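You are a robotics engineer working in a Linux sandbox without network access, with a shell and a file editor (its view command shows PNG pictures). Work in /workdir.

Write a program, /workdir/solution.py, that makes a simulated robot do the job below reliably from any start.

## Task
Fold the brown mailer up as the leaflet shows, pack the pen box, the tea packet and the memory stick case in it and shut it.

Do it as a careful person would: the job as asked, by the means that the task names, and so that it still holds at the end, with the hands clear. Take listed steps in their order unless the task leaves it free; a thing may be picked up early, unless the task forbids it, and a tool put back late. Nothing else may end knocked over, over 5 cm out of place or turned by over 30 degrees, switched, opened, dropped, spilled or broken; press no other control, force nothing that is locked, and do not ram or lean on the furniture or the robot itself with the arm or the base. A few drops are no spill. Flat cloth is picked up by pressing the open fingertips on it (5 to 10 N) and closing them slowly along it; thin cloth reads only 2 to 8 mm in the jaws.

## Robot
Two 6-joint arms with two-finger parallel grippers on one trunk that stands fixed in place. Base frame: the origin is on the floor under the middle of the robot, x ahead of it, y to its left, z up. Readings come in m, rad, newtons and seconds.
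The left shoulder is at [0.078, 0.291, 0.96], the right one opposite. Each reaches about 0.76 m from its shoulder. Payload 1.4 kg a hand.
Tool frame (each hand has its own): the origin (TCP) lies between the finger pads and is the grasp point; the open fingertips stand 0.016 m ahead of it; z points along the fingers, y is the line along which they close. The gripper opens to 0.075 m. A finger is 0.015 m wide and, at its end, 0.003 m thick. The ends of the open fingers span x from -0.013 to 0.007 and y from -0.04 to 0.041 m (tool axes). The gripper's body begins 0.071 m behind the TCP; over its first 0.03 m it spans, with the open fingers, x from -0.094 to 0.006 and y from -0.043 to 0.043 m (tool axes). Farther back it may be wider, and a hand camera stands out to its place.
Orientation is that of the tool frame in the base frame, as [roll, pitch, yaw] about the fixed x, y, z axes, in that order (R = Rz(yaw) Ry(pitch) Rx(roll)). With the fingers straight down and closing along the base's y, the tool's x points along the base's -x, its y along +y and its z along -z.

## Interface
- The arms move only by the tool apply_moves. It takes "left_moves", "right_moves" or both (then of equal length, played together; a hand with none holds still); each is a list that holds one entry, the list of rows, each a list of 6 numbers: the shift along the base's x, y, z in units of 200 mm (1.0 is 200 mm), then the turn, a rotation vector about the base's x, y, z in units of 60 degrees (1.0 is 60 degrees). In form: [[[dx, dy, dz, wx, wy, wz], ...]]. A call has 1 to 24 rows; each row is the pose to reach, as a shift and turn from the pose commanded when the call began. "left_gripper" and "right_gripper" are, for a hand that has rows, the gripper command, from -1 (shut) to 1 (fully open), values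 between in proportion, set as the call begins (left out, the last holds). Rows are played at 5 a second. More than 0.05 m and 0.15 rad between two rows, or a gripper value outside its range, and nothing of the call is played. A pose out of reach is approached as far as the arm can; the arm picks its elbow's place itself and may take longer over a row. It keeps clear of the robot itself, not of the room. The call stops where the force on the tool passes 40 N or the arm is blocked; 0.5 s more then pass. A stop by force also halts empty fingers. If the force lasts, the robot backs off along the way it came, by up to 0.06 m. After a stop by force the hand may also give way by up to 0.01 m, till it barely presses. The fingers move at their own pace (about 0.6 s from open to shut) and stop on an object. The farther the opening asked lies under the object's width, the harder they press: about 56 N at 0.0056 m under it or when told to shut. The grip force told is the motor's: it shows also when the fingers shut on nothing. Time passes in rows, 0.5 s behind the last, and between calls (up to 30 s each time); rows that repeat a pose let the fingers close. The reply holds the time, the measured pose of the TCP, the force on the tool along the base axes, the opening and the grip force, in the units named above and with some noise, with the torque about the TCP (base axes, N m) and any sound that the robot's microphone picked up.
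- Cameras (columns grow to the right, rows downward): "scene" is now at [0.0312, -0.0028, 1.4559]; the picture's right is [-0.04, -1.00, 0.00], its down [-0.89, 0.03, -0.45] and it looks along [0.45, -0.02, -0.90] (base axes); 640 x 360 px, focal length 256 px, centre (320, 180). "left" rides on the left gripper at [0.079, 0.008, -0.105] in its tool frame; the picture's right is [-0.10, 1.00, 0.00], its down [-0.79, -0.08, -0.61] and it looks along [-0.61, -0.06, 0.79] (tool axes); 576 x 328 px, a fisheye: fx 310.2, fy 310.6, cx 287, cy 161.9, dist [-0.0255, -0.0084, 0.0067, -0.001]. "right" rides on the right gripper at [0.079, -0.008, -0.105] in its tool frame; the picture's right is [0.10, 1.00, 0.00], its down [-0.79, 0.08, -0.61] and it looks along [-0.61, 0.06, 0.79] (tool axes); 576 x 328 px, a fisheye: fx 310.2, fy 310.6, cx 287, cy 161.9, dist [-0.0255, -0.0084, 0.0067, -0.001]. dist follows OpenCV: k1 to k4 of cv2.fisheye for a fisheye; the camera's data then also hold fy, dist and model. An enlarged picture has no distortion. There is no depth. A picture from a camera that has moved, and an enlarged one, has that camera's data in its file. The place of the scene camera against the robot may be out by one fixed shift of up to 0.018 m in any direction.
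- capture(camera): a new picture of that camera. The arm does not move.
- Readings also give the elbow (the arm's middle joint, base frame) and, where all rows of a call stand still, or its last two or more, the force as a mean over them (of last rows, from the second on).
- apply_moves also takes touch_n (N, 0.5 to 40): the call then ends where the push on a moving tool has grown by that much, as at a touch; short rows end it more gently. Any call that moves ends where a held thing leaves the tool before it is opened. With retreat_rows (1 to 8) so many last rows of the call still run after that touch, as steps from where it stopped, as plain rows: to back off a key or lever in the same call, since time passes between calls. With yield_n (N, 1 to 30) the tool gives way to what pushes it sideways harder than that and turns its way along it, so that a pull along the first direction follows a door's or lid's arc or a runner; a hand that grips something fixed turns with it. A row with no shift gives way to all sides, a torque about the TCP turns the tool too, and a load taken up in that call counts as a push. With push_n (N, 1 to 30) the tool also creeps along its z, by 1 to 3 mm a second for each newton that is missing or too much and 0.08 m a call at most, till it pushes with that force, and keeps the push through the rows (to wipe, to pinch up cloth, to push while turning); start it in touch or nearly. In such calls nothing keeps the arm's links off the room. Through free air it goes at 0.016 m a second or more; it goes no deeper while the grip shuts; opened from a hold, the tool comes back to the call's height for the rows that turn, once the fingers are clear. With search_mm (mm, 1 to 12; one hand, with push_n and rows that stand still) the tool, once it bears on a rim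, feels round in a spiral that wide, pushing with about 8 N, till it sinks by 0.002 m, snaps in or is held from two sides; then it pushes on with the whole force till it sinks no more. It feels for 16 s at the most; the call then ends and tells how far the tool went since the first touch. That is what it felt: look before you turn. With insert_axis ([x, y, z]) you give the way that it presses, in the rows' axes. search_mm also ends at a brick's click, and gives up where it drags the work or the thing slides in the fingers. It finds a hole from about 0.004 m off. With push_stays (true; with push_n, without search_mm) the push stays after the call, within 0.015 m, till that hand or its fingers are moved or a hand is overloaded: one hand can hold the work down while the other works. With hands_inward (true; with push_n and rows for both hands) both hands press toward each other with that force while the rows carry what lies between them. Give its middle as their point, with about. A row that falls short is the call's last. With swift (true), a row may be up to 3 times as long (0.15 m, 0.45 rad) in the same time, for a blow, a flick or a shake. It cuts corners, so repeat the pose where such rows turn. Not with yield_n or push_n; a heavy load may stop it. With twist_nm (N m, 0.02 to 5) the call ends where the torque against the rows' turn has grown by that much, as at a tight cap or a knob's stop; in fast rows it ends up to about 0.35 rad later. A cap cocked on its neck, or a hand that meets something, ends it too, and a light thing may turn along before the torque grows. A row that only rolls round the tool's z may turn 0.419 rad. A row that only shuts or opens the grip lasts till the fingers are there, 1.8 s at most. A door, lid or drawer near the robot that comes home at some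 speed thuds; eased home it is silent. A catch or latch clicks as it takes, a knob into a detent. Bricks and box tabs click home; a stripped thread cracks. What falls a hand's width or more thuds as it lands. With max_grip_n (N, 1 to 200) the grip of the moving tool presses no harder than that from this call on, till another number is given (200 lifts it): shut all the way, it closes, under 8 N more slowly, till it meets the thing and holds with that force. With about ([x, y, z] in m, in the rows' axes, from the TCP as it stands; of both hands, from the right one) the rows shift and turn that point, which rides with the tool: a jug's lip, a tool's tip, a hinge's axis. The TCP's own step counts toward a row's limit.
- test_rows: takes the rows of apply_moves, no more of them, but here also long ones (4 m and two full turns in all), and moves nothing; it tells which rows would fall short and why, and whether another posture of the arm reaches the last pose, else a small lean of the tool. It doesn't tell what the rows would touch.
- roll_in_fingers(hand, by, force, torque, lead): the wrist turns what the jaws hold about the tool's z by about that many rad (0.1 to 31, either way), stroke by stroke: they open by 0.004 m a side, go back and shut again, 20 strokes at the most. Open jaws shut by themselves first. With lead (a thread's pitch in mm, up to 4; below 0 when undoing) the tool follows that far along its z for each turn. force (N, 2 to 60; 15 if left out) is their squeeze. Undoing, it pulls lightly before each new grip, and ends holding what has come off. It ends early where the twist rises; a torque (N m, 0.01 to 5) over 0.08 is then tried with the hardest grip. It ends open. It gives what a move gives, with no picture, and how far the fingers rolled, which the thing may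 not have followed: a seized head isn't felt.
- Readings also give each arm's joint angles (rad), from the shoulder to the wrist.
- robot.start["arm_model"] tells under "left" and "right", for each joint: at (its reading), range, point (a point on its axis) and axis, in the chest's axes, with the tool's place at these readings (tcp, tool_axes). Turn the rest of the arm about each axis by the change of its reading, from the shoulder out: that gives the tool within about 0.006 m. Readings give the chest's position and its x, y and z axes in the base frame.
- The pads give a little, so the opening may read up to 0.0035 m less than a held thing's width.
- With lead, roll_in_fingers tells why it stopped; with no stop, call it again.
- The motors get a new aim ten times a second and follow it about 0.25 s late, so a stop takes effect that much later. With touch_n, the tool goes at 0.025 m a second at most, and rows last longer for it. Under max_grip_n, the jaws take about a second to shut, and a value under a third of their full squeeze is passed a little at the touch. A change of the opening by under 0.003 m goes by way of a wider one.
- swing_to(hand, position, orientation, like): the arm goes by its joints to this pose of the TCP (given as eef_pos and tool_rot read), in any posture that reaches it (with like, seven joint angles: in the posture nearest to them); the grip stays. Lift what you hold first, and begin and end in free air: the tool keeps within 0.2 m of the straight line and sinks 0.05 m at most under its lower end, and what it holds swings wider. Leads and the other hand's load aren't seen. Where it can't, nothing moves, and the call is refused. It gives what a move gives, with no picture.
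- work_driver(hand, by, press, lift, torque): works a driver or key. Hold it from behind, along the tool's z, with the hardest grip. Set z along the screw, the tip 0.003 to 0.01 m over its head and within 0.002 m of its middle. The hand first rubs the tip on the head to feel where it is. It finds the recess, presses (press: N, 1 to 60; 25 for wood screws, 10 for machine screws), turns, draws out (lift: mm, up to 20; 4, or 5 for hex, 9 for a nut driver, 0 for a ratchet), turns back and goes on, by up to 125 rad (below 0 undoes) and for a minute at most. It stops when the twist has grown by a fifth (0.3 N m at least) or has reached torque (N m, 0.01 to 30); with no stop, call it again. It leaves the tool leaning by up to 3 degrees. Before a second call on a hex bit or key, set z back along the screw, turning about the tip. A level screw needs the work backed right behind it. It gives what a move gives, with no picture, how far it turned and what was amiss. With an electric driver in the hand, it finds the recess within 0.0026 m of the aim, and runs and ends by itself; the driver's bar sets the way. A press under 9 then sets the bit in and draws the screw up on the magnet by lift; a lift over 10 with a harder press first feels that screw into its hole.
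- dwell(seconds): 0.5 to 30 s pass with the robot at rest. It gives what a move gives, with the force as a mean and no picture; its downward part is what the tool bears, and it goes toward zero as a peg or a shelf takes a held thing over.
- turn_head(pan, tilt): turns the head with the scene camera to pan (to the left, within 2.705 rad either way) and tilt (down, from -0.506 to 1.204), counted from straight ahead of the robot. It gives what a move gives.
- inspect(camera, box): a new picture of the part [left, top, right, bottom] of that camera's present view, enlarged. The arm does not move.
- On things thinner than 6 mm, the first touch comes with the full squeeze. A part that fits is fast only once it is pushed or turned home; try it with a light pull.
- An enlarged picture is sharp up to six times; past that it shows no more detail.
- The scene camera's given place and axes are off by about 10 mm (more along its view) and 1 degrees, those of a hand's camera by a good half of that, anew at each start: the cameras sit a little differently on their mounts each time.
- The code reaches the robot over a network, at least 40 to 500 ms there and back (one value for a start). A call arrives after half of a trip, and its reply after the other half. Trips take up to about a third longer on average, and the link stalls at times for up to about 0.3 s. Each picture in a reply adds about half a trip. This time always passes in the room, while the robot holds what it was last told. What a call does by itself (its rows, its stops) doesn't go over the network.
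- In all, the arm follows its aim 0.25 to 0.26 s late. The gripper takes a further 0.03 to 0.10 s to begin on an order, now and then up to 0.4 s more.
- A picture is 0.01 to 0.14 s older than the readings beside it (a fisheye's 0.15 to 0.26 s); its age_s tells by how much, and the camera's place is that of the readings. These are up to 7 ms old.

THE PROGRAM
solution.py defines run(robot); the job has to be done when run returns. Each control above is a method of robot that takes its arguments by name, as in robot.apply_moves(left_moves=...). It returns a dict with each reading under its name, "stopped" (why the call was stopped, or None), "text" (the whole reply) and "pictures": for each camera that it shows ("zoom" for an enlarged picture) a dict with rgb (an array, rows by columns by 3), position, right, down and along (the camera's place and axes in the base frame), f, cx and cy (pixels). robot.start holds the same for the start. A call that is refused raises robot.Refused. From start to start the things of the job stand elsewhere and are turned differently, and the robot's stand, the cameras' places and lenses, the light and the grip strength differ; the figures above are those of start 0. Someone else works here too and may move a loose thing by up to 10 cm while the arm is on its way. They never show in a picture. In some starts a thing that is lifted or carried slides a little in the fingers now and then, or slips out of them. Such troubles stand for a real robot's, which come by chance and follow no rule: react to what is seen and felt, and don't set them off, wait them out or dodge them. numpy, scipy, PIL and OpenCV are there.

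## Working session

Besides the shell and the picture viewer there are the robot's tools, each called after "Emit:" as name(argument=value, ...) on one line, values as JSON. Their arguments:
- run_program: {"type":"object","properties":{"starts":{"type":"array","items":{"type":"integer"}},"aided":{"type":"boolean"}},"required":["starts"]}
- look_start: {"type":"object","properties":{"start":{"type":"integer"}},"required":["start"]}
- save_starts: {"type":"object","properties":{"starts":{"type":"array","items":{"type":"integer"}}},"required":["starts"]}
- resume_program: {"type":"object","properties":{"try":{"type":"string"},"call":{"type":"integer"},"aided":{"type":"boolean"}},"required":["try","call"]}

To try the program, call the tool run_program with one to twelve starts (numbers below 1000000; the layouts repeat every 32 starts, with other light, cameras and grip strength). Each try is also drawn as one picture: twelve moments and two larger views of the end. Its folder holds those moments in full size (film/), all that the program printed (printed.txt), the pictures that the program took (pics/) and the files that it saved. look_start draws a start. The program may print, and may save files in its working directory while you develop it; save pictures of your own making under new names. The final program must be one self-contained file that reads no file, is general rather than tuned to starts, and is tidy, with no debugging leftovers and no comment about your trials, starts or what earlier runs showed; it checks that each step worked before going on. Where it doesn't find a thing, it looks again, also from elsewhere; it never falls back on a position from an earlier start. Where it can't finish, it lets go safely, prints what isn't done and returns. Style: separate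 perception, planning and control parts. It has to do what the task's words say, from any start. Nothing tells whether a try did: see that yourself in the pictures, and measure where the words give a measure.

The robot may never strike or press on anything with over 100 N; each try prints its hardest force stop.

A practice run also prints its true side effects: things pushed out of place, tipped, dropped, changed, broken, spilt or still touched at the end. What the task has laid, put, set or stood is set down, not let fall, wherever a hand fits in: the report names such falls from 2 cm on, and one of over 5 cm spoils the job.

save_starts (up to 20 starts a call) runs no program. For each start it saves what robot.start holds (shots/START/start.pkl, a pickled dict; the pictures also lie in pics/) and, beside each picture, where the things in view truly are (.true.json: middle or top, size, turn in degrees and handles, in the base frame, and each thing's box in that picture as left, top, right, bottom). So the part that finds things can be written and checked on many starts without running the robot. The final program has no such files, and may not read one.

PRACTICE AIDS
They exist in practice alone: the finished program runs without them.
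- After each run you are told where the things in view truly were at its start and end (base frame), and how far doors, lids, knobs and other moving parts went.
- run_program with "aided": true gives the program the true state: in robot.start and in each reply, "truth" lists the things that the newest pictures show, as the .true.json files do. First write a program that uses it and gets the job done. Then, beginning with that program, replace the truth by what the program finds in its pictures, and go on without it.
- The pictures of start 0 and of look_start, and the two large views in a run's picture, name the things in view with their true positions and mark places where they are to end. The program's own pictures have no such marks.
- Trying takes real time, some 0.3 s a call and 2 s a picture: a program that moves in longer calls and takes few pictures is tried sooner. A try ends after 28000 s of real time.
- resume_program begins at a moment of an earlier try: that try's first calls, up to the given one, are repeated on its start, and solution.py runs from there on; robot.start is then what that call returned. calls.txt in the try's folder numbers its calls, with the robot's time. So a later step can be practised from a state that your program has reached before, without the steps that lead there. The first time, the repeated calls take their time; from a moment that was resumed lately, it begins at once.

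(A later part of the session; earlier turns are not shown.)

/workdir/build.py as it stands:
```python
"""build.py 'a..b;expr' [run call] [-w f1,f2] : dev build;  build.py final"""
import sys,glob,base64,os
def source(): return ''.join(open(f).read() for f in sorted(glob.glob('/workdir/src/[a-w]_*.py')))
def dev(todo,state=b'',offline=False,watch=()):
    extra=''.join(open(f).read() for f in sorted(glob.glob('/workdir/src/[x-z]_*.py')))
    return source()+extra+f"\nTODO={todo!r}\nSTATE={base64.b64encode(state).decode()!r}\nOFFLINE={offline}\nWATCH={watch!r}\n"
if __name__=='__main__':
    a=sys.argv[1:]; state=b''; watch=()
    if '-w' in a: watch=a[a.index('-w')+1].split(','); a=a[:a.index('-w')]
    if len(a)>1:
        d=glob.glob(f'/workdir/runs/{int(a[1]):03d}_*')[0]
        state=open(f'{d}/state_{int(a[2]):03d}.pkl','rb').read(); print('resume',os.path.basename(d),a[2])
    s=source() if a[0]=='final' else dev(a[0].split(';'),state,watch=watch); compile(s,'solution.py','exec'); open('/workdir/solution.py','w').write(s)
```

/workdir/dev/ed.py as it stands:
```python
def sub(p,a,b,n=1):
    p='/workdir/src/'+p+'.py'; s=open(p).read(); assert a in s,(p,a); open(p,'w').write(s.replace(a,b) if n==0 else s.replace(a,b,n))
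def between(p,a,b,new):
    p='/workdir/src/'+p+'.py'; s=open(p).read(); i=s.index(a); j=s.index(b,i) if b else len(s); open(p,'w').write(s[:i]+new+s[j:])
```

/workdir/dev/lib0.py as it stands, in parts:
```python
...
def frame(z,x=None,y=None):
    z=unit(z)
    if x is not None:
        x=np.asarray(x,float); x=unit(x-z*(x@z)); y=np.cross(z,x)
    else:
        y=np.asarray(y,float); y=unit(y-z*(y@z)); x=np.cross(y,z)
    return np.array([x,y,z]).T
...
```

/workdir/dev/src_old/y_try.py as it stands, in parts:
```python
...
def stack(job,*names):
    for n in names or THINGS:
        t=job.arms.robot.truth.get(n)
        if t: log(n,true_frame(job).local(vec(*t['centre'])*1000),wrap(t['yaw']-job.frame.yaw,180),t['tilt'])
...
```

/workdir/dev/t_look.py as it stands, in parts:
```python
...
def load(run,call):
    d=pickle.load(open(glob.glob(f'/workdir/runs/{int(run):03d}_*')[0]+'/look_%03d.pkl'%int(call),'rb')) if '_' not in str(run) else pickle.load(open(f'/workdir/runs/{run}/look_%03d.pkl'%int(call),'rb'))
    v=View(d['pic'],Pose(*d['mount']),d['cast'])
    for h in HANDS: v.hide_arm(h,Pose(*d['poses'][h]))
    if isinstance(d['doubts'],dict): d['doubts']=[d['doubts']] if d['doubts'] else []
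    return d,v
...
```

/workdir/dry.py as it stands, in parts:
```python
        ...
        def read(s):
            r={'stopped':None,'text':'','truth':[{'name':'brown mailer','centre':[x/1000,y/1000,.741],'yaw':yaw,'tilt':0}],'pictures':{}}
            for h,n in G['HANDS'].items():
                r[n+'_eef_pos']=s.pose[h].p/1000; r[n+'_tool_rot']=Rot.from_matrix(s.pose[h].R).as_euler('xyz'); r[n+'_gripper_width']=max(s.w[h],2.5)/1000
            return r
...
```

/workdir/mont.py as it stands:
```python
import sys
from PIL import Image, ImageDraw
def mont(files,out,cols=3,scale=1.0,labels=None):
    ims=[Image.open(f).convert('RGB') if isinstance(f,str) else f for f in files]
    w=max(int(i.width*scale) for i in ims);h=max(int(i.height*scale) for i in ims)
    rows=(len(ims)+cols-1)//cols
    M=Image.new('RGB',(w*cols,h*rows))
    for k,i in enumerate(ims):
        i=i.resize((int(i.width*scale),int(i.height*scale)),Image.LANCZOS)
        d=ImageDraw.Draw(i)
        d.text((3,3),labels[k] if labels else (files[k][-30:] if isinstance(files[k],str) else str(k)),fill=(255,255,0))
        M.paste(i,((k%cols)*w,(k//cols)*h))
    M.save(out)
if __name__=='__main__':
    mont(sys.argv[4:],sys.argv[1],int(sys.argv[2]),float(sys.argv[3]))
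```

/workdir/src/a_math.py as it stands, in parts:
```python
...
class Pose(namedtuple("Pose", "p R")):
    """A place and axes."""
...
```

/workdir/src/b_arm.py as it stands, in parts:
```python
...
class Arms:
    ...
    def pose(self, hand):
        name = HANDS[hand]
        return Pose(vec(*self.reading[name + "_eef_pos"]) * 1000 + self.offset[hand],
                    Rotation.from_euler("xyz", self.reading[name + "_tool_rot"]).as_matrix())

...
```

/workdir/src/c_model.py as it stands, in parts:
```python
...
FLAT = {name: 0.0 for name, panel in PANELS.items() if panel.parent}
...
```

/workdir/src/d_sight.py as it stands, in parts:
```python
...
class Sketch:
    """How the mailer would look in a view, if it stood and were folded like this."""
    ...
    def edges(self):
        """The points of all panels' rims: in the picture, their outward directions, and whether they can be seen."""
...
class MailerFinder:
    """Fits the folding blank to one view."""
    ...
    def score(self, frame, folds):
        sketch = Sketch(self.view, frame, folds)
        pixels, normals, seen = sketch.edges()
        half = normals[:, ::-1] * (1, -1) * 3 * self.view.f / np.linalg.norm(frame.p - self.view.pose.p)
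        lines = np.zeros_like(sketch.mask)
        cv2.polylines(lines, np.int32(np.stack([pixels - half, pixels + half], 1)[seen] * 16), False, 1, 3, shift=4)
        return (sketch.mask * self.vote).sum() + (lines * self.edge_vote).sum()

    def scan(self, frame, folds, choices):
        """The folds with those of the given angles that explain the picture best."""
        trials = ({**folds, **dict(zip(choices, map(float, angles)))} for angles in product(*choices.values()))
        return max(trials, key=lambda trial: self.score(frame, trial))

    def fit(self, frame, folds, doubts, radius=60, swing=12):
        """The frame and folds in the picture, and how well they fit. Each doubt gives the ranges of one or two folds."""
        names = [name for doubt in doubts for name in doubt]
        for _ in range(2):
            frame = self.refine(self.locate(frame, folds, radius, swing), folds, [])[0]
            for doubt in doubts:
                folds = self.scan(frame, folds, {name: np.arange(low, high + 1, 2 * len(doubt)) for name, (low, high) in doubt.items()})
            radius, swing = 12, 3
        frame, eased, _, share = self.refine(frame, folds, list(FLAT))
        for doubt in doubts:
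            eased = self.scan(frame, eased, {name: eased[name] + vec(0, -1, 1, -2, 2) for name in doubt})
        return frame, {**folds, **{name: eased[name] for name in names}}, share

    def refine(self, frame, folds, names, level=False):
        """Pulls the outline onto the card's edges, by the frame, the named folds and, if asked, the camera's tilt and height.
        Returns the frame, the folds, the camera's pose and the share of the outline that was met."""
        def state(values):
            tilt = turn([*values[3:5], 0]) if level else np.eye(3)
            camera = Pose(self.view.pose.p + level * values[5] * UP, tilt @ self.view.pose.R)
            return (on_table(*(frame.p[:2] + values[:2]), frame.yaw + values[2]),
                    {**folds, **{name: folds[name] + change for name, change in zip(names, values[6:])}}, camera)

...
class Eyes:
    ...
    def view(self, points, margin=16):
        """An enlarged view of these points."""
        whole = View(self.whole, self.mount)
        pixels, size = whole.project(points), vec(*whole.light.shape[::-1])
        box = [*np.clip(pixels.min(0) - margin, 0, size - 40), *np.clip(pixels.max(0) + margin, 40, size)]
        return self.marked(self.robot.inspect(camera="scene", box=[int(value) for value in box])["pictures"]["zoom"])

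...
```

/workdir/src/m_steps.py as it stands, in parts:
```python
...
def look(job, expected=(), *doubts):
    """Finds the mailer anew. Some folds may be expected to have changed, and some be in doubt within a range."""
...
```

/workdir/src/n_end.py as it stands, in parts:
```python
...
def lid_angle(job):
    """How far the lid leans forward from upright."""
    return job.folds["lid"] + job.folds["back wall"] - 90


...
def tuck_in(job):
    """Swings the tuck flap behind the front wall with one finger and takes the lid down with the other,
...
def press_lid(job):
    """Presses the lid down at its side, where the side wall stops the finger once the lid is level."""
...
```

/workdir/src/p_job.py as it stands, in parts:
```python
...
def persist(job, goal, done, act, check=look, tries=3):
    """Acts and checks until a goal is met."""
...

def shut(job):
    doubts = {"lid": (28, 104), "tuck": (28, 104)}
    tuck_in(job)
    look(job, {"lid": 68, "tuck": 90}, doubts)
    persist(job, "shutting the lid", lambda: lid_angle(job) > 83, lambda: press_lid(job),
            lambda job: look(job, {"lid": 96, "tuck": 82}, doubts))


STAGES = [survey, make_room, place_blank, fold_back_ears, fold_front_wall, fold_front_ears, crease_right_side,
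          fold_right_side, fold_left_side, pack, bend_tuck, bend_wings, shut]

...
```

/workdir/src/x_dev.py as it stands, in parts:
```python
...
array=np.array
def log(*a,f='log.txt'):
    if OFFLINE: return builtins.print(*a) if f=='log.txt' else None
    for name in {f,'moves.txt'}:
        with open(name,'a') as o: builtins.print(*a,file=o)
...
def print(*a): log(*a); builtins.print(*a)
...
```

View /workdir/v/a.png

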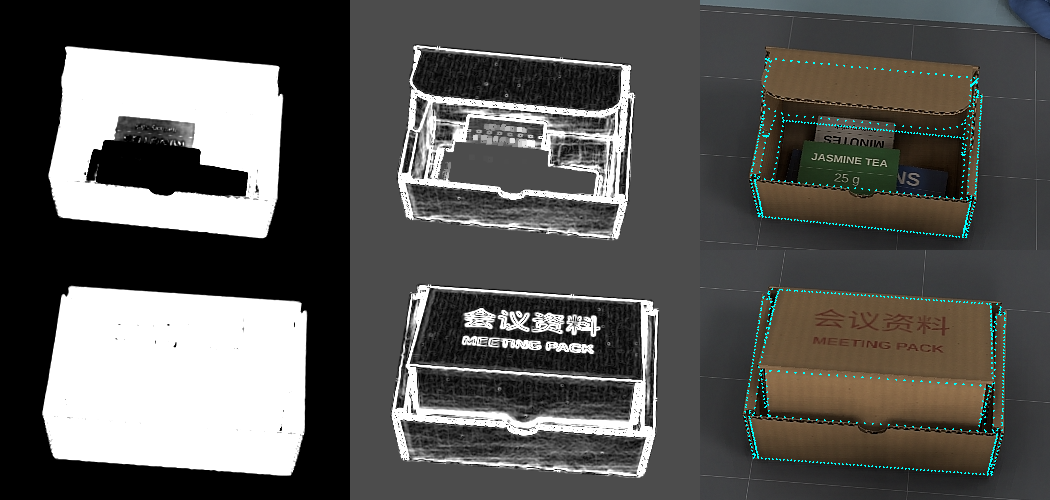

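```bash
cd /workdir && python3 - <<'E'
import sys; sys.argv=['x']; __name__='m'; exec(open('dev/t_look.py').read())
d,v=load(72,360); M=MailerFinder(v); F,f,q=M.fit(Pose(*d['frame']),d['folds'],d['doubts'],*d['more'])
L=range(70,106,2)
s=np.array([M.score(F,{**f,'lid':l,'tuck':np.interp(l,[77,96],[94,83])}) for l in L]); print(dict(zip(L,((s-s.max())/10).round().astype(int).tolist())))
def score2(M,frame,folds):
    sk=Sketch(M.view,frame,folds); px,n,seen=sk.edges()
    half = n[:, ::-1] * (1, -1) * 3 * M.view.f / np.linalg.norm(frame.p - M.view.pose.p)
    seg=np.int32(np.stack([px - half, px + half], 1)[seen] * 16)
    wide,thin=np.zeros_like(sk.mask),np.zeros_like(sk.mask)
    cv2.polylines(wide,seg,False,1,5,shift=4); cv2.polylines(thin,seg,False,1,1,shift=4)
    return (sk.mask*M.vote).sum()+3*(wide*M.E).sum()-3*(thin*M.N).sum()
gx,gy=(cv2.Sobel(v.light,cv2.CV_32F,*o)/8 for o in((1,0),(0,1)))
E=cv2.Canny(np.int16(gx*1000),np.int16(gy*1000),18,35,L2gradient=True)>0
M.E=np.float32(E)*v.clear*cv2.dilate(M.card,np.ones((5,5))); M.N=(1-cv2.dilate(np.float32(E),np.ones((5,5))))*v.clear
s=np.array([score2(M,F,{**f,'lid':l,'tuck':np.interp(l,[77,96],[94,83])}) for l in L]); print(dict(zip(L,((s-s.max())/10).round().astype(int).tolist())))
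E
```

```text
{70: -112, 72: -109, 74: -26, 76: -65, 78: -111, 80: -135, 82: -135, 84: -136, 86: -138, 88: -131, 90: -124, 92: -124, 94: -119, 96: -115, 98: -106, 100: -77, 102: -30, 104: 0}
{70: -109, 72: -129, 74: 0, 76: -20, 78: -105, 80: -110, 82: -112, 84: -125, 86: -133, 88: -133, 90: -135, 92: -131, 94: -125, 96: -102, 98: -92, 100: -95, 102: -56, 104: -28}
```

```bash
cd /workdir && python3 - <<'E'
exec(open('dev/ed.py').read())
sub('d_sight','''        trials = ({**folds, **dict(zip(choices, map(float, angles)))} for angles in product(*choices.values()))
        return max(trials, key''','''        trials = [{**folds, **dict(zip(choices, map(float, angles)))} for angles in product(*choices.values())]
        return max([folds] + trials, key''')
between('d_sight','        names = [name for doubt in doubts','        for _ in range(2):','')
between('d_sight','        frame, eased, _, share','    def refine','''        frame, _, _, share = self.refine(frame, folds, list(FLAT))
        for doubt in doubts:
            folds = self.scan(frame, folds, {name: folds[name] + np.arange(-3, 4) for name in doubt})
        return frame, folds, share

''')
between('p_job','def shut','STAGES','''def shut(job):
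    def check(job):
        look(job, {"tuck": 88}, {"lid": (60, 96)}, {"lid": (24, 84), "tuck": (32, 76)})

    tuck_in(job)
    check(job)
    persist(job, "shutting the lid", lambda: lid_angle(job) > 84, lambda: press_lid(job), check)


''')
E
cat > dev/t_all.py <<'E'
"""re-fit all saved looks with doubts of the given runs; print the ones that are off"""
import sys; A=sys.argv[1:]; __name__='m'; exec(open('/workdir/dev/t_look.py').read())
for r in A:
  for f in sorted(glob.glob(f'/workdir/runs/{r}*/look_*.pkl')):
    d,v=load(f.split('/')[-2],f[-7:-4])
    if not d['doubts']: continue
    F,fo,q=MailerFinder(v).fit(Pose(*d['frame']),d['folds'],d['doubts'],*d['more'])
    print(f.split('/')[-2][:3],f[-7:-4],'q%.2f'%q,*['%s %d/%s'%(k,round(fo[k]),d['true'].get(k,'?')) for k in dict.fromkeys(k for g in d['doubts'] for k in g)],end=' | ')
E
python3 dev/t_all.py 067 072; python3 build.py '..'
```

```text
067 068 q0.98 right back ear 102/? | 067 083 q0.98 left back ear 95/95.4 | 067 096 q0.98 front wall 21/21.7 | 067 109 q1.00 front wall 90/89.7 | 067 123 q0.99 right front ear 100/95.5 | 067 137 q0.99 left front ear 99/94.8 | 067 153 q0.99 right outer wall 49/45.1 | 067 176 q0.96 back wall 84/84.7 | 067 178 q0.96 back wall 84/83.5 | 067 180 q0.90 back wall 83/81.7 | 072 335 q0.94 lid 34/? tuck 48/42.6 left wing 88/87.2 right wing 87/? | 072 360 q0.98 lid 104/? tuck 73/94.2 | 
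```

Emit:
run_program(starts=[0,2,3,6], aided=true)

```text
start 0: the program ran to its end; ended at 62 s after 38 calls; force stops 0; side effects: none; picture: runs/073_start0/film.png
truly, at the start (base frame, m): brown mailer middle [0.365, 0.202, 0.741], turned -113.0 degrees; pen box middle [0.252, -0.191, 0.748], turned -82.0 degrees; brown mailer inside top [0.368, 0.2, 0.743], turned -113.0 degrees; tea packet middle [0.38, -0.15, 0.748], turned -90.0 degrees; memory stick case middle [0.511, -0.253, 0.748], turned 43.0 degrees; brown mailer right front ear middle [0.238, 0.13, 0.741], turned to -0.0 degrees (shut 90.0, open 0.0); brown mailer right outer wall middle [0.312, 0.081, 0.741], turned to -0.0 degrees (shut 90.0, open 0.0); brown mailer front wall middle [0.283, 0.237, 0.741], turned to 0.0 degrees (shut 90.0, open 0.0); brown mailer right wall top middle [0.297, 0.045, 0.741], turned to 0.0 degrees (shut 90.0, open 0.0); brown mailer right back ear middle [0.399, 0.06, 0.741], turned to 0.0 degrees (shut 90.0, open 0.0); brown mailer right inner wall middle [0.282, 0.01, 0.741], turned to 0.0 degrees (shut 90.0, open 0.0); brown mailer back wall middle [0.447, 0.166, 0.741], turned to -0.0 degrees (shut 90.0, open 0.0); brown mailer left front ear middle [0.33, 0.343, 0.741], turned to -0.0 degrees (shut 90.0, open 0.0); brown mailer left outer wall middle [0.417, 0.322, 0.741], turned to -0.0 degrees (shut 90.0, open 0.0); brown mailer right lid wing middle [0.483, 0.03, 0.741], turned to 0.0 degrees (shut 90.0, open 0.0); brown mailer lid middle [0.528, 0.131, 0.741], turned to -0.0 degrees (shut 90.0, open 0.0)
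truly, at the end (base frame, m): brown mailer middle [0.365, 0.201, 0.742], turned -113.0 degrees; pen box middle [0.252, -0.191, 0.748], turned -82.0 degrees; brown mailer inside top [0.368, 0.2, 0.743], turned -113.0 degrees; tea packet middle [0.38, -0.15, 0.748], turned -90.0 degrees; memory stick case middle [0.511, -0.253, 0.748], turned 43.0 degrees; brown mailer left front ear middle [0.33, 0.343, 0.741], turned to 0.0 degrees (shut 90.0, open 0.0); brown mailer left wall top middle [0.432, 0.358, 0.742], turned to -0.0 degrees (shut 90.0, open 0.0); brown mailer left inner wall middle [0.447, 0.393, 0.742], turned to -0.0 degrees (shut 90.0, open 0.0); brown mailer left outer wall middle [0.417, 0.322, 0.742], turned to 0.0 degrees (shut 90.0, open 0.0); brown mailer front wall middle [0.283, 0.237, 0.742], turned to 0.0 degrees (shut 90.0, open 0.0); red t-shirt middle [0.43, 0.678, 0.77]; brown mailer left back ear middle [0.492, 0.273, 0.742], turned to 0.0 degrees (shut 90.0, open 0.0); brown mailer right front ear middle [0.238, 0.13, 0.742], turned to -0.0 degrees (shut 90.0, open 0.0); brown mailer back wall middle [0.447, 0.166, 0.742], turned to -0.0 degrees (shut 90.0, open 0.0); brown mailer right outer wall middle [0.312, 0.081, 0.742], turned to 0.0 degrees (shut 90.0, open 0.0); brown mailer left lid wing middle [0.571, 0.233, 0.742], turned to 0.0 degrees (shut 90.0, open 0.0)
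truly, parts that move: brown mailer right front ear turns from 90 (shut) to 0 (open) degrees: -0 at the start, -0 to -0 on the way, -0 at the end; brown mailer right outer wall turns from 90 (shut) to 0 (open) degrees: -0 at the start, -0 to -0 on the way, 0 at the end; brown mailer front wall turns from 90 (shut) to 0 (open) degrees: 0 at the start, 0 to 0 on the way, 0 at the end; brown mailer right wall top turns from 90 (shut) to 0 (open) degrees: 0 at the start, -0.1 to 0 on the way, -0.1 at the end; brown mailer right back ear turns from 90 (shut) to 0 (open) degrees: 0 at the start, 0 to 0 on the way, 0 at the end; brown mailer right inner wall turns from 90 (shut) to 0 (open) degrees: 0 at the start, 0 to 0.1 on the way, 0.1 at the end; brown mailer back wall turns from 90 (shut) to 0 (open) degrees: -0 at the start, -0 to -0 on the way, -0 at the end; brown mailer left front ear turns from 90 (shut) to 0 (open) degrees: -0 at the start, -0 to -0 on the way, 0 at the end
Stopped: matching the camera to the hand: the fingertips were not seen on the blank. Not done: survey, make room, place blank, fold back ears, fold front wall, fold front ears, crease right side, fold right side, fold left side, pack, bend tuck, bend wings, shut

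start 2: the program ran to its end; ended at 169 s after 82 calls; force stops 0; side effects: none; picture: runs/073_start2/film.png
truly, at the start (base frame, m): brown mailer middle [0.391, 0.268, 0.741], turned -117.0 degrees; pen box middle [0.401, -0.266, 0.748], turned 138.0 degrees; brown mailer inside top [0.395, 0.266, 0.743], turned -117.0 degrees; tea packet middle [0.413, -0.14, 0.748], turned -91.0 degrees; memory stick case middle [0.585, -0.151, 0.748], turned 160.0 degrees; brown mailer right outer wall middle [0.331, 0.151, 0.741], turned to -0.0 degrees (shut 90.0, open 0.0); brown mailer right wall top middle [0.313, 0.116, 0.741], turned to 0.0 degrees (shut 90.0, open 0.0); brown mailer right front ear middle [0.26, 0.204, 0.741], turned to -0.0 degrees (shut 90.0, open 0.0); brown mailer right inner wall middle [0.296, 0.082, 0.741], turned to 0.0 degrees (shut 90.0, open 0.0); brown mailer right back ear middle [0.416, 0.124, 0.741], turned to 0.0 degrees (shut 90.0, open 0.0); brown mailer front wall middle [0.312, 0.308, 0.741], turned to 0.0 degrees (shut 90.0, open 0.0); brown mailer back wall middle [0.471, 0.227, 0.741], turned to -0.0 degrees (shut 90.0, open 0.0); brown mailer right lid wing middle [0.498, 0.089, 0.741], turned to 0.0 degrees (shut 90.0, open 0.0); brown mailer lid middle [0.549, 0.187, 0.741], turned to -0.0 degrees (shut 90.0, open 0.0); brown mailer left front ear middle [0.366, 0.412, 0.741], turned to -0.0 degrees (shut 90.0, open 0.0); brown mailer left outer wall middle [0.451, 0.385, 0.741], turned to -0.0 degrees (shut 90.0, open 0.0)
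truly, at the end (base frame, m): brown mailer middle [0.391, 0.268, 0.742], turned -117.0 degrees; pen box middle [0.4, -0.301, 0.748], turned 152.0 degrees; brown mailer inside top [0.395, 0.266, 0.743], turned -117.0 degrees; tea packet middle [0.413, -0.14, 0.748], turned -91.0 degrees; memory stick case middle [0.585, -0.151, 0.748], turned 160.0 degrees; brown mailer left front ear middle [0.366, 0.412, 0.742], turned to -0.0 degrees (shut 90.0, open 0.0); brown mailer front wall middle [0.312, 0.308, 0.742], turned to -0.0 degrees (shut 90.0, open 0.0); brown mailer left outer wall middle [0.451, 0.385, 0.742], turned to -0.0 degrees (shut 90.0, open 0.0); brown mailer left wall top middle [0.469, 0.419, 0.742], turned to -0.0 degrees (shut 90.0, open 0.0); brown mailer left inner wall middle [0.486, 0.453, 0.742], turned to -0.0 degrees (shut 90.0, open 0.0); brown mailer right front ear middle [0.26, 0.204, 0.742], turned to -0.0 degrees (shut 90.0, open 0.0); brown mailer left back ear middle [0.523, 0.331, 0.741], turned to 0.0 degrees (shut 90.0, open 0.0); brown mailer right outer wall middle [0.331, 0.151, 0.741], turned to -0.0 degrees (shut 90.0, open 0.0); brown mailer back wall middle [0.471, 0.227, 0.741], turned to 0.0 degrees (shut 90.0, open 0.0); brown mailer right wall top middle [0.314, 0.116, 0.742], turned to 0.3 degrees (shut 90.0, open 0.0); brown mailer right back ear middle [0.416, 0.124, 0.742], turned to 0.0 degrees (shut 90.0, open 0.0)
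truly, parts that move: brown mailer right outer wall turns from 90 (shut) to 0 (open) degrees: -0 at the start, -0 to -0 on the way, -0 at the end; brown mailer right wall top turns from 90 (shut) to 0 (open) degrees: 0 at the start, 0 to 0.3 on the way, 0.3 at the end; brown mailer right front ear turns from 90 (shut) to 0 (open) degrees: -0 at the start, -0 to -0 on the way, -0 at the end; brown mailer right inner wall turns from 90 (shut) to 0 (open) degrees: 0 at the start, 0 to 0 on the way, -0 at the end; brown mailer right back ear turns from 90 (shut) to 0 (open) degrees: 0 at the start, 0 to 0 on the way, 0 at the end; brown mailer front wall turns from 90 (shut) to 0 (open) degrees: 0 at the start, 0 to 0 on the way, -0 at the end; brown mailer back wall turns from 90 (shut) to 0 (open) degrees: -0 at the start, -0 to -0 on the way, 0 at the end; brown mailer right lid wing turns from 90 (shut) to 0 (open) degrees: 0 at the start, 0 to 0 on the way, 0 at the end
Stopped: clearing the table: a finger came down on top of the tea packet. Not done: make room, place blank, fold back ears, fold front wall, fold front ears, crease right side, fold right side, fold left side, pack, bend tuck, bend wings, shut

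start 3: the program ran to its end; ended at 873 s after 337 calls; force stops 0; side effects: none; picture: runs/073_start3/film.png
truly, at the start (base frame, m): brown mailer middle [0.458, 0.178, 0.741], turned -99.0 degrees; pen box middle [0.359, -0.205, 0.748], turned -100.0 degrees; brown mailer inside top [0.462, 0.178, 0.743], turned -99.0 degrees; tea packet middle [0.483, -0.206, 0.748], turned 173.0 degrees; memory stick case middle [0.624, -0.153, 0.748], turned -152.0 degrees; brown mailer right inner wall middle [0.427, -0.028, 0.741], turned to 0.0 degrees (shut 90.0, open 0.0); brown mailer right front ear middle [0.354, 0.076, 0.741], turned to -0.0 degrees (shut 90.0, open 0.0); brown mailer front wall middle [0.37, 0.192, 0.741], turned to 0.0 degrees (shut 90.0, open 0.0); brown mailer right wall top middle [0.433, 0.01, 0.741], turned to 0.0 degrees (shut 90.0, open 0.0); brown mailer right outer wall middle [0.438, 0.048, 0.741], turned to -0.0 degrees (shut 90.0, open 0.0); brown mailer left front ear middle [0.389, 0.307, 0.741], turned to -0.0 degrees (shut 90.0, open 0.0); brown mailer right back ear middle [0.528, 0.05, 0.741], turned to 0.0 degrees (shut 90.0, open 0.0); brown mailer back wall middle [0.547, 0.165, 0.741], turned to -0.0 degrees (shut 90.0, open 0.0); brown mailer left outer wall middle [0.478, 0.308, 0.741], turned to -0.0 degrees (shut 90.0, open 0.0); brown mailer left wall top middle [0.484, 0.347, 0.741], turned to 0.0 degrees (shut 90.0, open 0.0); brown mailer right lid wing middle [0.617, 0.042, 0.741], turned to 0.0 degrees (shut 90.0, open 0.0)
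truly, at the end (base frame, m): brown mailer middle [0.448, 0.032, 0.741], turned -90.0 degrees; pen box middle [0.443, 0.027, 0.751], turned -88.0 degrees; brown mailer inside top [0.452, 0.032, 0.743], turned -90.0 degrees; tea packet middle [0.444, 0.048, 0.767], turned -87.0 degrees; brown mailer left wall top middle [0.448, 0.125, 0.813], turned to 80.4 degrees (shut 90.0, open 0.0); brown mailer left front ear middle [0.417, 0.125, 0.776], turned to 89.5 degrees (shut 90.0, open 0.0); brown mailer left outer wall middle [0.448, 0.128, 0.777], turned to 89.7 degrees (shut 90.0, open 0.0); brown mailer left inner wall middle [0.448, 0.121, 0.779], turned to 98.9 degrees (shut 90.0, open 0.0); brown mailer left lid wing middle [0.46, 0.117, 0.783], turned to 89.2 degrees (shut 90.0, open 0.0); red t-shirt middle [0.53, 0.678, 0.77]; brown mailer left back ear middle [0.483, 0.125, 0.778], turned to 89.7 degrees (shut 90.0, open 0.0); brown mailer right front ear middle [0.418, -0.06, 0.776], turned to 89.5 degrees (shut 90.0, open 0.0); brown mailer right wall top middle [0.448, -0.061, 0.813], turned to 81.3 degrees (shut 90.0, open 0.0); brown mailer right outer wall middle [0.448, -0.064, 0.777], turned to 89.7 degrees (shut 90.0, open 0.0); brown mailer right inner wall middle [0.448, -0.057, 0.779], turned to 98.1 degrees (shut 90.0, open 0.0); brown mailer front wall middle [0.394, 0.032, 0.777], turned to 89.0 degrees (shut 90.0, open 0.0)
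truly, parts that move: brown mailer right inner wall turns from 90 (shut) to 0 (open) degrees: 0 at the start, 0 to 110 on the way, 98.1 at the end; brown mailer right front ear turns from 90 (shut) to 0 (open) degrees: -0 at the start, -46 to 172 on the way, 89.5 at the end; brown mailer front wall turns from 90 (shut) to 0 (open) degrees: 0 at the start, -0.2 to 151.7 on the way, 89 at the end; brown mailer right wall top turns from 90 (shut) to 0 (open) degrees: 0 at the start, -0.2 to 98.8 on the way, 81.3 at the end; brown mailer right outer wall turns from 90 (shut) to 0 (open) degrees: -0 at the start, -0 to 90.5 on the way, 89.7 at the end; brown mailer left front ear turns from 90 (shut) to 0 (open) degrees: -0 at the start, -46 to 172 on the way, 89.5 at the end; brown mailer right back ear turns from 90 (shut) to 0 (open) degrees: 0 at the start, 0 to 172 on the way, 89.8 at the end; brown mailer back wall turns from 90 (shut) to 0 (open) degrees: -0 at the start, -0.2 to 87.1 on the way, 82.5 at the end
Stopped: shutting the lid: it did not hold. Not done: shut

start 6: the program ran to its end; ended at 364 s after 156 calls; force stops 0; side effects: none; picture: runs/073_start6/film.png
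truly, at the start (base frame, m): brown mailer middle [0.462, 0.165, 0.741], turned -74.0 degrees; pen box middle [0.371, -0.167, 0.748], turned -88.0 degrees; brown mailer inside top [0.466, 0.166, 0.743], turned -74.0 degrees; tea packet middle [0.491, -0.228, 0.748], turned -125.0 degrees; memory stick case middle [0.643, -0.187, 0.748], turned 27.0 degrees; brown mailer front wall middle [0.376, 0.141, 0.741], turned to 0.0 degrees (shut 90.0, open 0.0); brown mailer right front ear middle [0.409, 0.029, 0.741], turned to -0.0 degrees (shut 90.0, open 0.0); brown mailer left front ear middle [0.346, 0.253, 0.741], turned to -0.0 degrees (shut 90.0, open 0.0); brown mailer right outer wall middle [0.498, 0.039, 0.741], turned to -0.0 degrees (shut 90.0, open 0.0); brown mailer left outer wall middle [0.426, 0.292, 0.741], turned to -0.0 degrees (shut 90.0, open 0.0); brown mailer right wall top middle [0.508, 0.001, 0.741], turned to 0.0 degrees (shut 90.0, open 0.0); brown mailer left wall top middle [0.416, 0.329, 0.741], turned to 0.0 degrees (shut 90.0, open 0.0); brown mailer back wall middle [0.548, 0.19, 0.741], turned to -0.0 degrees (shut 90.0, open 0.0); brown mailer right inner wall middle [0.519, -0.035, 0.741], turned to 0.0 degrees (shut 90.0, open 0.0); brown mailer left inner wall middle [0.405, 0.366, 0.741], turned to 0.0 degrees (shut 90.0, open 0.0); brown mailer right back ear middle [0.578, 0.077, 0.741], turned to 0.0 degrees (shut 90.0, open 0.0)
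truly, at the end (base frame, m): brown mailer middle [0.394, 0.044, 0.741], turned -91.0 degrees; pen box middle [0.326, -0.288, 0.748], turned -87.0 degrees; brown mailer inside top [0.398, 0.044, 0.743], turned -91.0 degrees; tea packet middle [0.491, -0.228, 0.748], turned -125.0 degrees; memory stick case middle [0.643, -0.187, 0.748], turned 27.0 degrees; brown mailer right front ear middle [0.361, -0.045, 0.777], turned to 95.8 degrees (shut 90.0, open 0.0); brown mailer front wall middle [0.338, 0.045, 0.777], turned to 86.9 degrees (shut 90.0, open 0.0); brown mailer left back ear middle [0.483, 0.138, 0.765], turned to 83.9 degrees (shut 90.0, open 0.0); brown mailer right outer wall middle [0.393, -0.077, 0.767], turned to 44.9 degrees (shut 90.0, open 0.0); brown mailer right wall top middle [0.393, -0.104, 0.795], turned to 8.7 degrees (shut 90.0, open 0.0); brown mailer left lid wing middle [0.572, 0.153, 0.742], turned to 0.2 degrees (shut 90.0, open 0.0); brown mailer right inner wall middle [0.392, -0.126, 0.826], turned to 1.3 degrees (shut 90.0, open 0.0); brown mailer right back ear middle [0.481, -0.047, 0.765], turned to 95.6 degrees (shut 90.0, open 0.0); brown mailer left outer wall middle [0.395, 0.176, 0.742], turned to 0.0 degrees (shut 90.0, open 0.0); brown mailer left front ear middle [0.363, 0.135, 0.777], turned to 94.6 degrees (shut 90.0, open 0.0); brown mailer back wall middle [0.484, 0.043, 0.741], turned to -0.0 degrees (shut 90.0, open 0.0)
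truly, parts that move: brown mailer front wall turns from 90 (shut) to 0 (open) degrees: 0 at the start, -0.1 to 152 on the way, 86.9 at the end; brown mailer right front ear turns from 90 (shut) to 0 (open) degrees: -0 at the start, -47 to 172 on the way, 95.8 at the end; brown mailer left front ear turns from 90 (shut) to 0 (open) degrees: -0 at the start, -47 to 172 on the way, 94.6 at the end; brown mailer right outer wall turns from 90 (shut) to 0 (open) degrees: -0 at the start, -0 to 90.5 on the way, 44.9 at the end; brown mailer left outer wall turns from 90 (shut) to 0 (open) degrees: -0 at the start, -0 to 0.3 on the way, 0 at the end; brown mailer right wall top turns from 90 (shut) to 0 (open) degrees: 0 at the start, -0.2 to 23.9 on the way, 8.7 at the end; brown mailer left wall top turns from 90 (shut) to 0 (open) degrees: 0 at the start, 0 to 0.4 on the way, 0.3 at the end; brown mailer back wall turns from 90 (shut) to 0 (open) degrees: -0 at the start, -0.2 to 0.9 on the way, -0 at the end
Stopped: the jaws missed the card. Not done: fold right side, fold left side, pack, bend tuck, bend wings, shut
```

```bash
cd /workdir; cat > lg.sh <<'E'
# terse logs: lg.sh [NNN ...]
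R=$(ls -d /workdir/runs/* | tail -1); [ -z "$1" ] && set -- $(basename $R | cut -c1-3)
for n in "$@"; do for R in /workdir/runs/${n}_*; do echo "#### $(basename $R)"; python3 /workdir/dev/terse.py $R/log.txt; done; done
E
cat > dev/terse.py <<'E'
import sys,re
out=[];row=[]
def flush():
    if row: out.append(' '.join(row)); row.clear()
for l in open(sys.argv[1]):
    l=l.rstrip()
    m=re.match(r'== (\w+) done (\d+)',l)
    if m: row.append(f"[{''.join(w[:3] if k==len(m[1].split('_'))-1 else w[0] for k,w in enumerate(m[1].split('_')))}:{m[2]}]"); continue
    m=re.match(r'(\d+) look q(\S+) (.*?) ?e(\S+),(\S+),(\S+)(.*)',l)
    if m:
        seen=list(dict.fromkeys(re.findall(r'(\S+) (\S+/\S+)',m[3])))
        row.append(' '.join(k+v.replace('/?','') for k,v in seen)+(f' ({m[1]} q{m[2]} e{m[4]},{m[5]}{m[7]})' if float(m[2])<0.85 or abs(float(m[4]))>9 or abs(float(m[5]))>9 or ' T' in m[7] else '')); continue
    if 'heard: click' in l: row.append('click*%d'%l.count('click')); continue
    if l.startswith('matched'): row.append('M'+re.sub(r'\s+',' ',l[8:])); continue
    if re.match(r'\d+ things \w none$',l): row.append(l.split()[2]+'?'); continue
    if l.startswith('END'):
        l=' '.join(w for w in l.split() if not re.match(r'(Rfe|Lfe|Rbe|Lbe|Row|Low)=(89|90)$|(Riw|Liw|Rwt|Lwt)=(8\d|9\d)$',w))
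    flush(); out.append(l[:150].replace('the commanded pose is now the measured one','').replace('(the readings are from after the stop)',''))
flush(); print('\n'.join(out))
E
sh lg.sh 073
```

```text
#### 073_start0
  HITCH 10 the fingertips were not seen on the blank
  HITCH 20 the fingertips were not seen on the blank
  HITCH 30 the fingertips were not seen on the blank
Stopped: matching the camera to the hand: the fingertips were not seen on the blank. Not done: survey, make room, place blank, fold back ears, fold fr
END Rfe=-0 Row=0 FW=0 Rwt=-0 Rbe=0 Riw=0 BW=-0 Lfe=0 Low=0 Rw=-0 lid=0 Lwt=-0 Liw=-0 Lbe=0 Lw=0 p[405 49 8] t[317 151 8] m[361 312 8]
#### 073_start2
M[ 8. -1.3] [0. 0.] [sur:11]
  HITCH 25 a finger came down on top of the tea packet
  HITCH 33 a finger came down on top of the tea packet
  HITCH 41 a finger came down on top of the tea packet
  HITCH 49 a finger came down on top of the tea packet
  HITCH 57 a finger came down on top of the tea packet
  HITCH 65 a finger came down on top of the tea packet
  HITCH 73 a finger came down on top of the tea packet
Stopped: clearing the table: a finger came down on top of the tea packet. Not done: make room, place blank, fold back ears, fold front wall, fold fron
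END Row=-0 Rwt=0 Rfe=-0 Riw=-0 Rbe=0 FW=-0 BW=0 Rw=0 lid=-0 Lfe=-0 Low=-0 Lwt=-0 Liw=-0 Lbe=0 p[503 266 8] t[354 205 8] m[285 363 8]
#### 073_start3
M[-2.3 1.6] [0. 0.] [sur:11] p? [mroo:33] M[-2.7 0.9] [ 0.4 -3.6] [pbla:59] Rbe102 Lbe87/88 [fbear:89] FW25/25 FW88/88 [ffwal:115] Rfe100/96 Lfe96/96 [ffear:143] Row50/46 [crsid:159] BW86/87 click*2 Row89 BW82 [frsid:203] Low47 click*2 Low89/90 BW82 [flsid:236] p? t? [pac:277] lid2 tuck49 [btuc:291] lid37 tuck51/49 Lw88/87 Rw95/87 [bwin:301] lid62 tuck91/96 lid62 tuck90 lid61 tuck87 lid61 tuck87
Stopped: shutting the lid: it did not hold. Not done: shut
END FW=89 BW=82 Rw=89 lid=100 Lw=89 tuck=79 p[ 5 -5 11] t[-16 -4 27] m[-9 45 23]
#### 073_start6
M[ 1.8 -5.4] [0. 0.] [sur:11] [mroo:22] M[-5.1 2.7] [ 3.1 -5.8] [pbla:48] Rbe102 Lbe89/90 [fbear:78] FW24/24 FW87/86 [ffwal:104] Rfe99/96 Lfe95/95 [ffear:132] Row51/46 [crsid:148]
  !! 151 hold_back_wall_up:6 left hand out of reach: row 16 (row 16: joint 4 at its end (1 is at the shoulder); short by 0.01 m and 0.017 rad)
  HITCH 152 the jaws missed the card
Stopped: the jaws missed the card. Not done: fold right side, fold left side, pack, bend tuck, bend wings, shut
  !! 155 withdraw:6 left hand out of reach: row 2 (row 2: joint 4 at its end (1 is at the shoulder); short by 0.01 m and 0.0 rad)
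  !! 156 rest:6 left hand out of reach: row 1 (row 1: joint 4 at its end (1 is at the shoulder); short by 0.018 m and 0.0 rad)
END FW=87 Rfe=96 Lfe=95 Row=45 Low=0 Rwt=9 Lwt=0 BW=-0 Riw=1 Liw=-0 Rbe=96 Lbe=84 Lw=0 Rw=0 lid=0 p[333 -62 8] t[270 102 8] m[227 253 8]
```

```bash
cd /workdir; sed -n 1,8p runs/073_start0/moves.txt | cut -c1-130; echo; sed -n '/make_room/,$p' runs/073_start2/moves.txt | sed -n 2,22p | cut -c1-130; echo; sed -n '/== fold_right_side/,$p' runs/073_start6/moves.txt | head -8 | cut -c1-130; echo; grep "press_lid" runs/073_start3/moves.txt | cut -c1-120 | head -4; ls runs/073_start0/pics | grep zoom.png | head -4;  ls runs/073_start3/ | grep look | tail -4
```

```text
== survey 0
5 match_fingertips:3 r[149   2  26] F[-0.2 -0.1 -1.2] w0.1  @365,202,-113
6 match_fingertips:4 r[153   0   5] F[-0.8  0.  -5.4] w0.1  @365,202,-113
8 match_fingertips:8 r[152   1  29] F[-0.  -0.2  1.3] w0.1  @365,202,-113
9 rest:6 r[609 170 172] F[ 0.3 -0.2  1.3] w0.1  @365,202,-113
10 look q0.98 e-21,-4,-0.1  @365,202,-113
  HITCH 10 the fingertips were not seen on the blank
11 withdraw:4 r[609 170 172] F[-0.  -0.1  0.1] w0.1 l[ 179 -171  174] F[-0.  0.  0.] w75.0  @365,202,-113

12 take:8 r[467 253  51] F[-0.2 -0.2 -1.8] w71.8  @391,268,-117
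13 things p@401,-266 e7,4,-2
14 take:13 r[469 250   2] F[-0.1 -0.  -1.2] w71.8  @391,268,-117
15 take:16 r[470 250   2] F[-0.3 -0.1  0.1] w42.2  @391,268,-117
16 take:20 r[470 249  41] F[0.2 0.  2.7] w41.6  @391,268,-117
17 put_aside:8 r[507 265  45] F[ 0.1 -0.   1.1] w41.6  @391,268,-117
18 set_down:2 r[507 264   2] F[ 0.   0.  -2.2] w41.6  @391,268,-117
19 set_down:6 r[506 263   2] F[ 0.1  0.1 -0.1] w47.4  @391,268,-117
20 put_aside:10 r[507 263  30] F[0.1 0.1 1.2] w47.4  @391,268,-117
21 rest:6 r[683 189 172] F[ 0.3 -0.2  1.3] w47.4  @391,268,-117
22 things p@400,-301 e10,3,0 t@413,-140 e9,2,1 m@585,-151 e13,1,0
23 take:8 r[351 204  50] F[-0.  -0.1 -1. ] w74.9  @391,268,-117
24 things t@413,-140 e5,2,3
25 take:13 r[350 203  15] F[-0.4  1.2 -6.8] w74.9  @391,268,-117
  HITCH 25 a finger came down on top of the tea packet
26 withdraw:4 r[351 205  17] F[-0.2 -0.1 -0.5] w74.9 l[  84 -200  175] F[ 0.   0.1 -0. ] w75.0  @391,268,-117
27 withdraw:5 r[350 203  16] F[-0.   0.1 -0.5] w74.9 l[  84 -200  175] F[ 0.   0.1 -0. ] w75.0  @391,268,-117
28 withdraw:6 r[352 203  72] F[-0.1 -0.3  1.6] w74.9 l[  83 -199  233] F[ 0.2 -0.1  1.4] w75.0  @391,268,-117
29 rest:6 r[684 190 171] F[ 0.  -0.2  1.8] w74.9 l[  85 -198  176] F[-0.2  0.2 -1.5] w75.0  @391,268,-117
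30 things p@400,-301 e10,3,0 t@413,-140 e9,2,1 m@585,-151 e13,1,0
31 take:8 r[350 204  49] F[ 0.  -0.1 -0.8] w74.9  @391,268,-117

== fold_right_side 148
149 pin:3 r[30  0 18] F[-0.5 -0.2 -1. ] w0.0  @394,45,-91
150 pin:4 r[ 38 -10   4] F[ -2.    1.4 -17.3] w0.0  @394,45,-91
  !! 151 hold_back_wall_up:6 left hand out of reach: row 16 (row 16: joint 4 at its end (1 is at the shoulder); short by 0.01 m an
151 hold_back_wall_up:6 l[102  99  68] F[-0.  0.  0.] w30.5  @394,45,-91
152 hold_back_wall_up:6 l[101  99  68] F[ 0.1 -0.   0.1] w0.0  @394,45,-91
  HITCH 152 the jaws missed the card
Stopped: the jaws missed the card. Not done: fold right side, fold left side, pack, bend tuck, bend wings, shut

317 press_lid:9 r[ 74   5 135] F[-0.3  0.   0.2] w0.0  @448,34,-91
318 press_lid:10 r[ 78 -19  70] F[ 1.2 -0.9 -3.7] w0.0 Rw=89 lid=100 Lw=89 tuck=79 @448,34,-91
319 press_lid:11 r[ 87 -23 130] F[-0.  -0.3  1.4] w0.0  @447,34,-91
323 press_lid:9 r[ 72   4 133] F[ 0.  -0.1  0.8] w0.0  @447,34,-91
004_zoom.png
008_zoom.png
012_zoom.png
021_zoom.png
look_315.pkl
look_321.pkl
look_327.pkl
look_333.pkl
```

```bash
cd /workdir && python3 dev/t_look.py 073_start3:321 073_start3:315 && cp v/a.png v/b.png && python3 - <<'E'
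from mont import mont
from PIL import Image
b=Image.open('v/b.png'); w,h=b.size
mont([Image.open('runs/073_start0/pics/008_zoom.png'),Image.open('runs/073_start2/pics/008_zoom.png'),b.crop((w//2,0,w,h//2)),b.crop((w//2,h//2,w,h))],'v/a.png',2,0.75,['s0','s2','321','315'])
E
```

```text
073_start3:321 q1.00 {'lid': (62, None), 'tuck': (90, None)}
073_start3:315 q1.00 {'lid': (62, None), 'tuck': (91, 96.2)}
```

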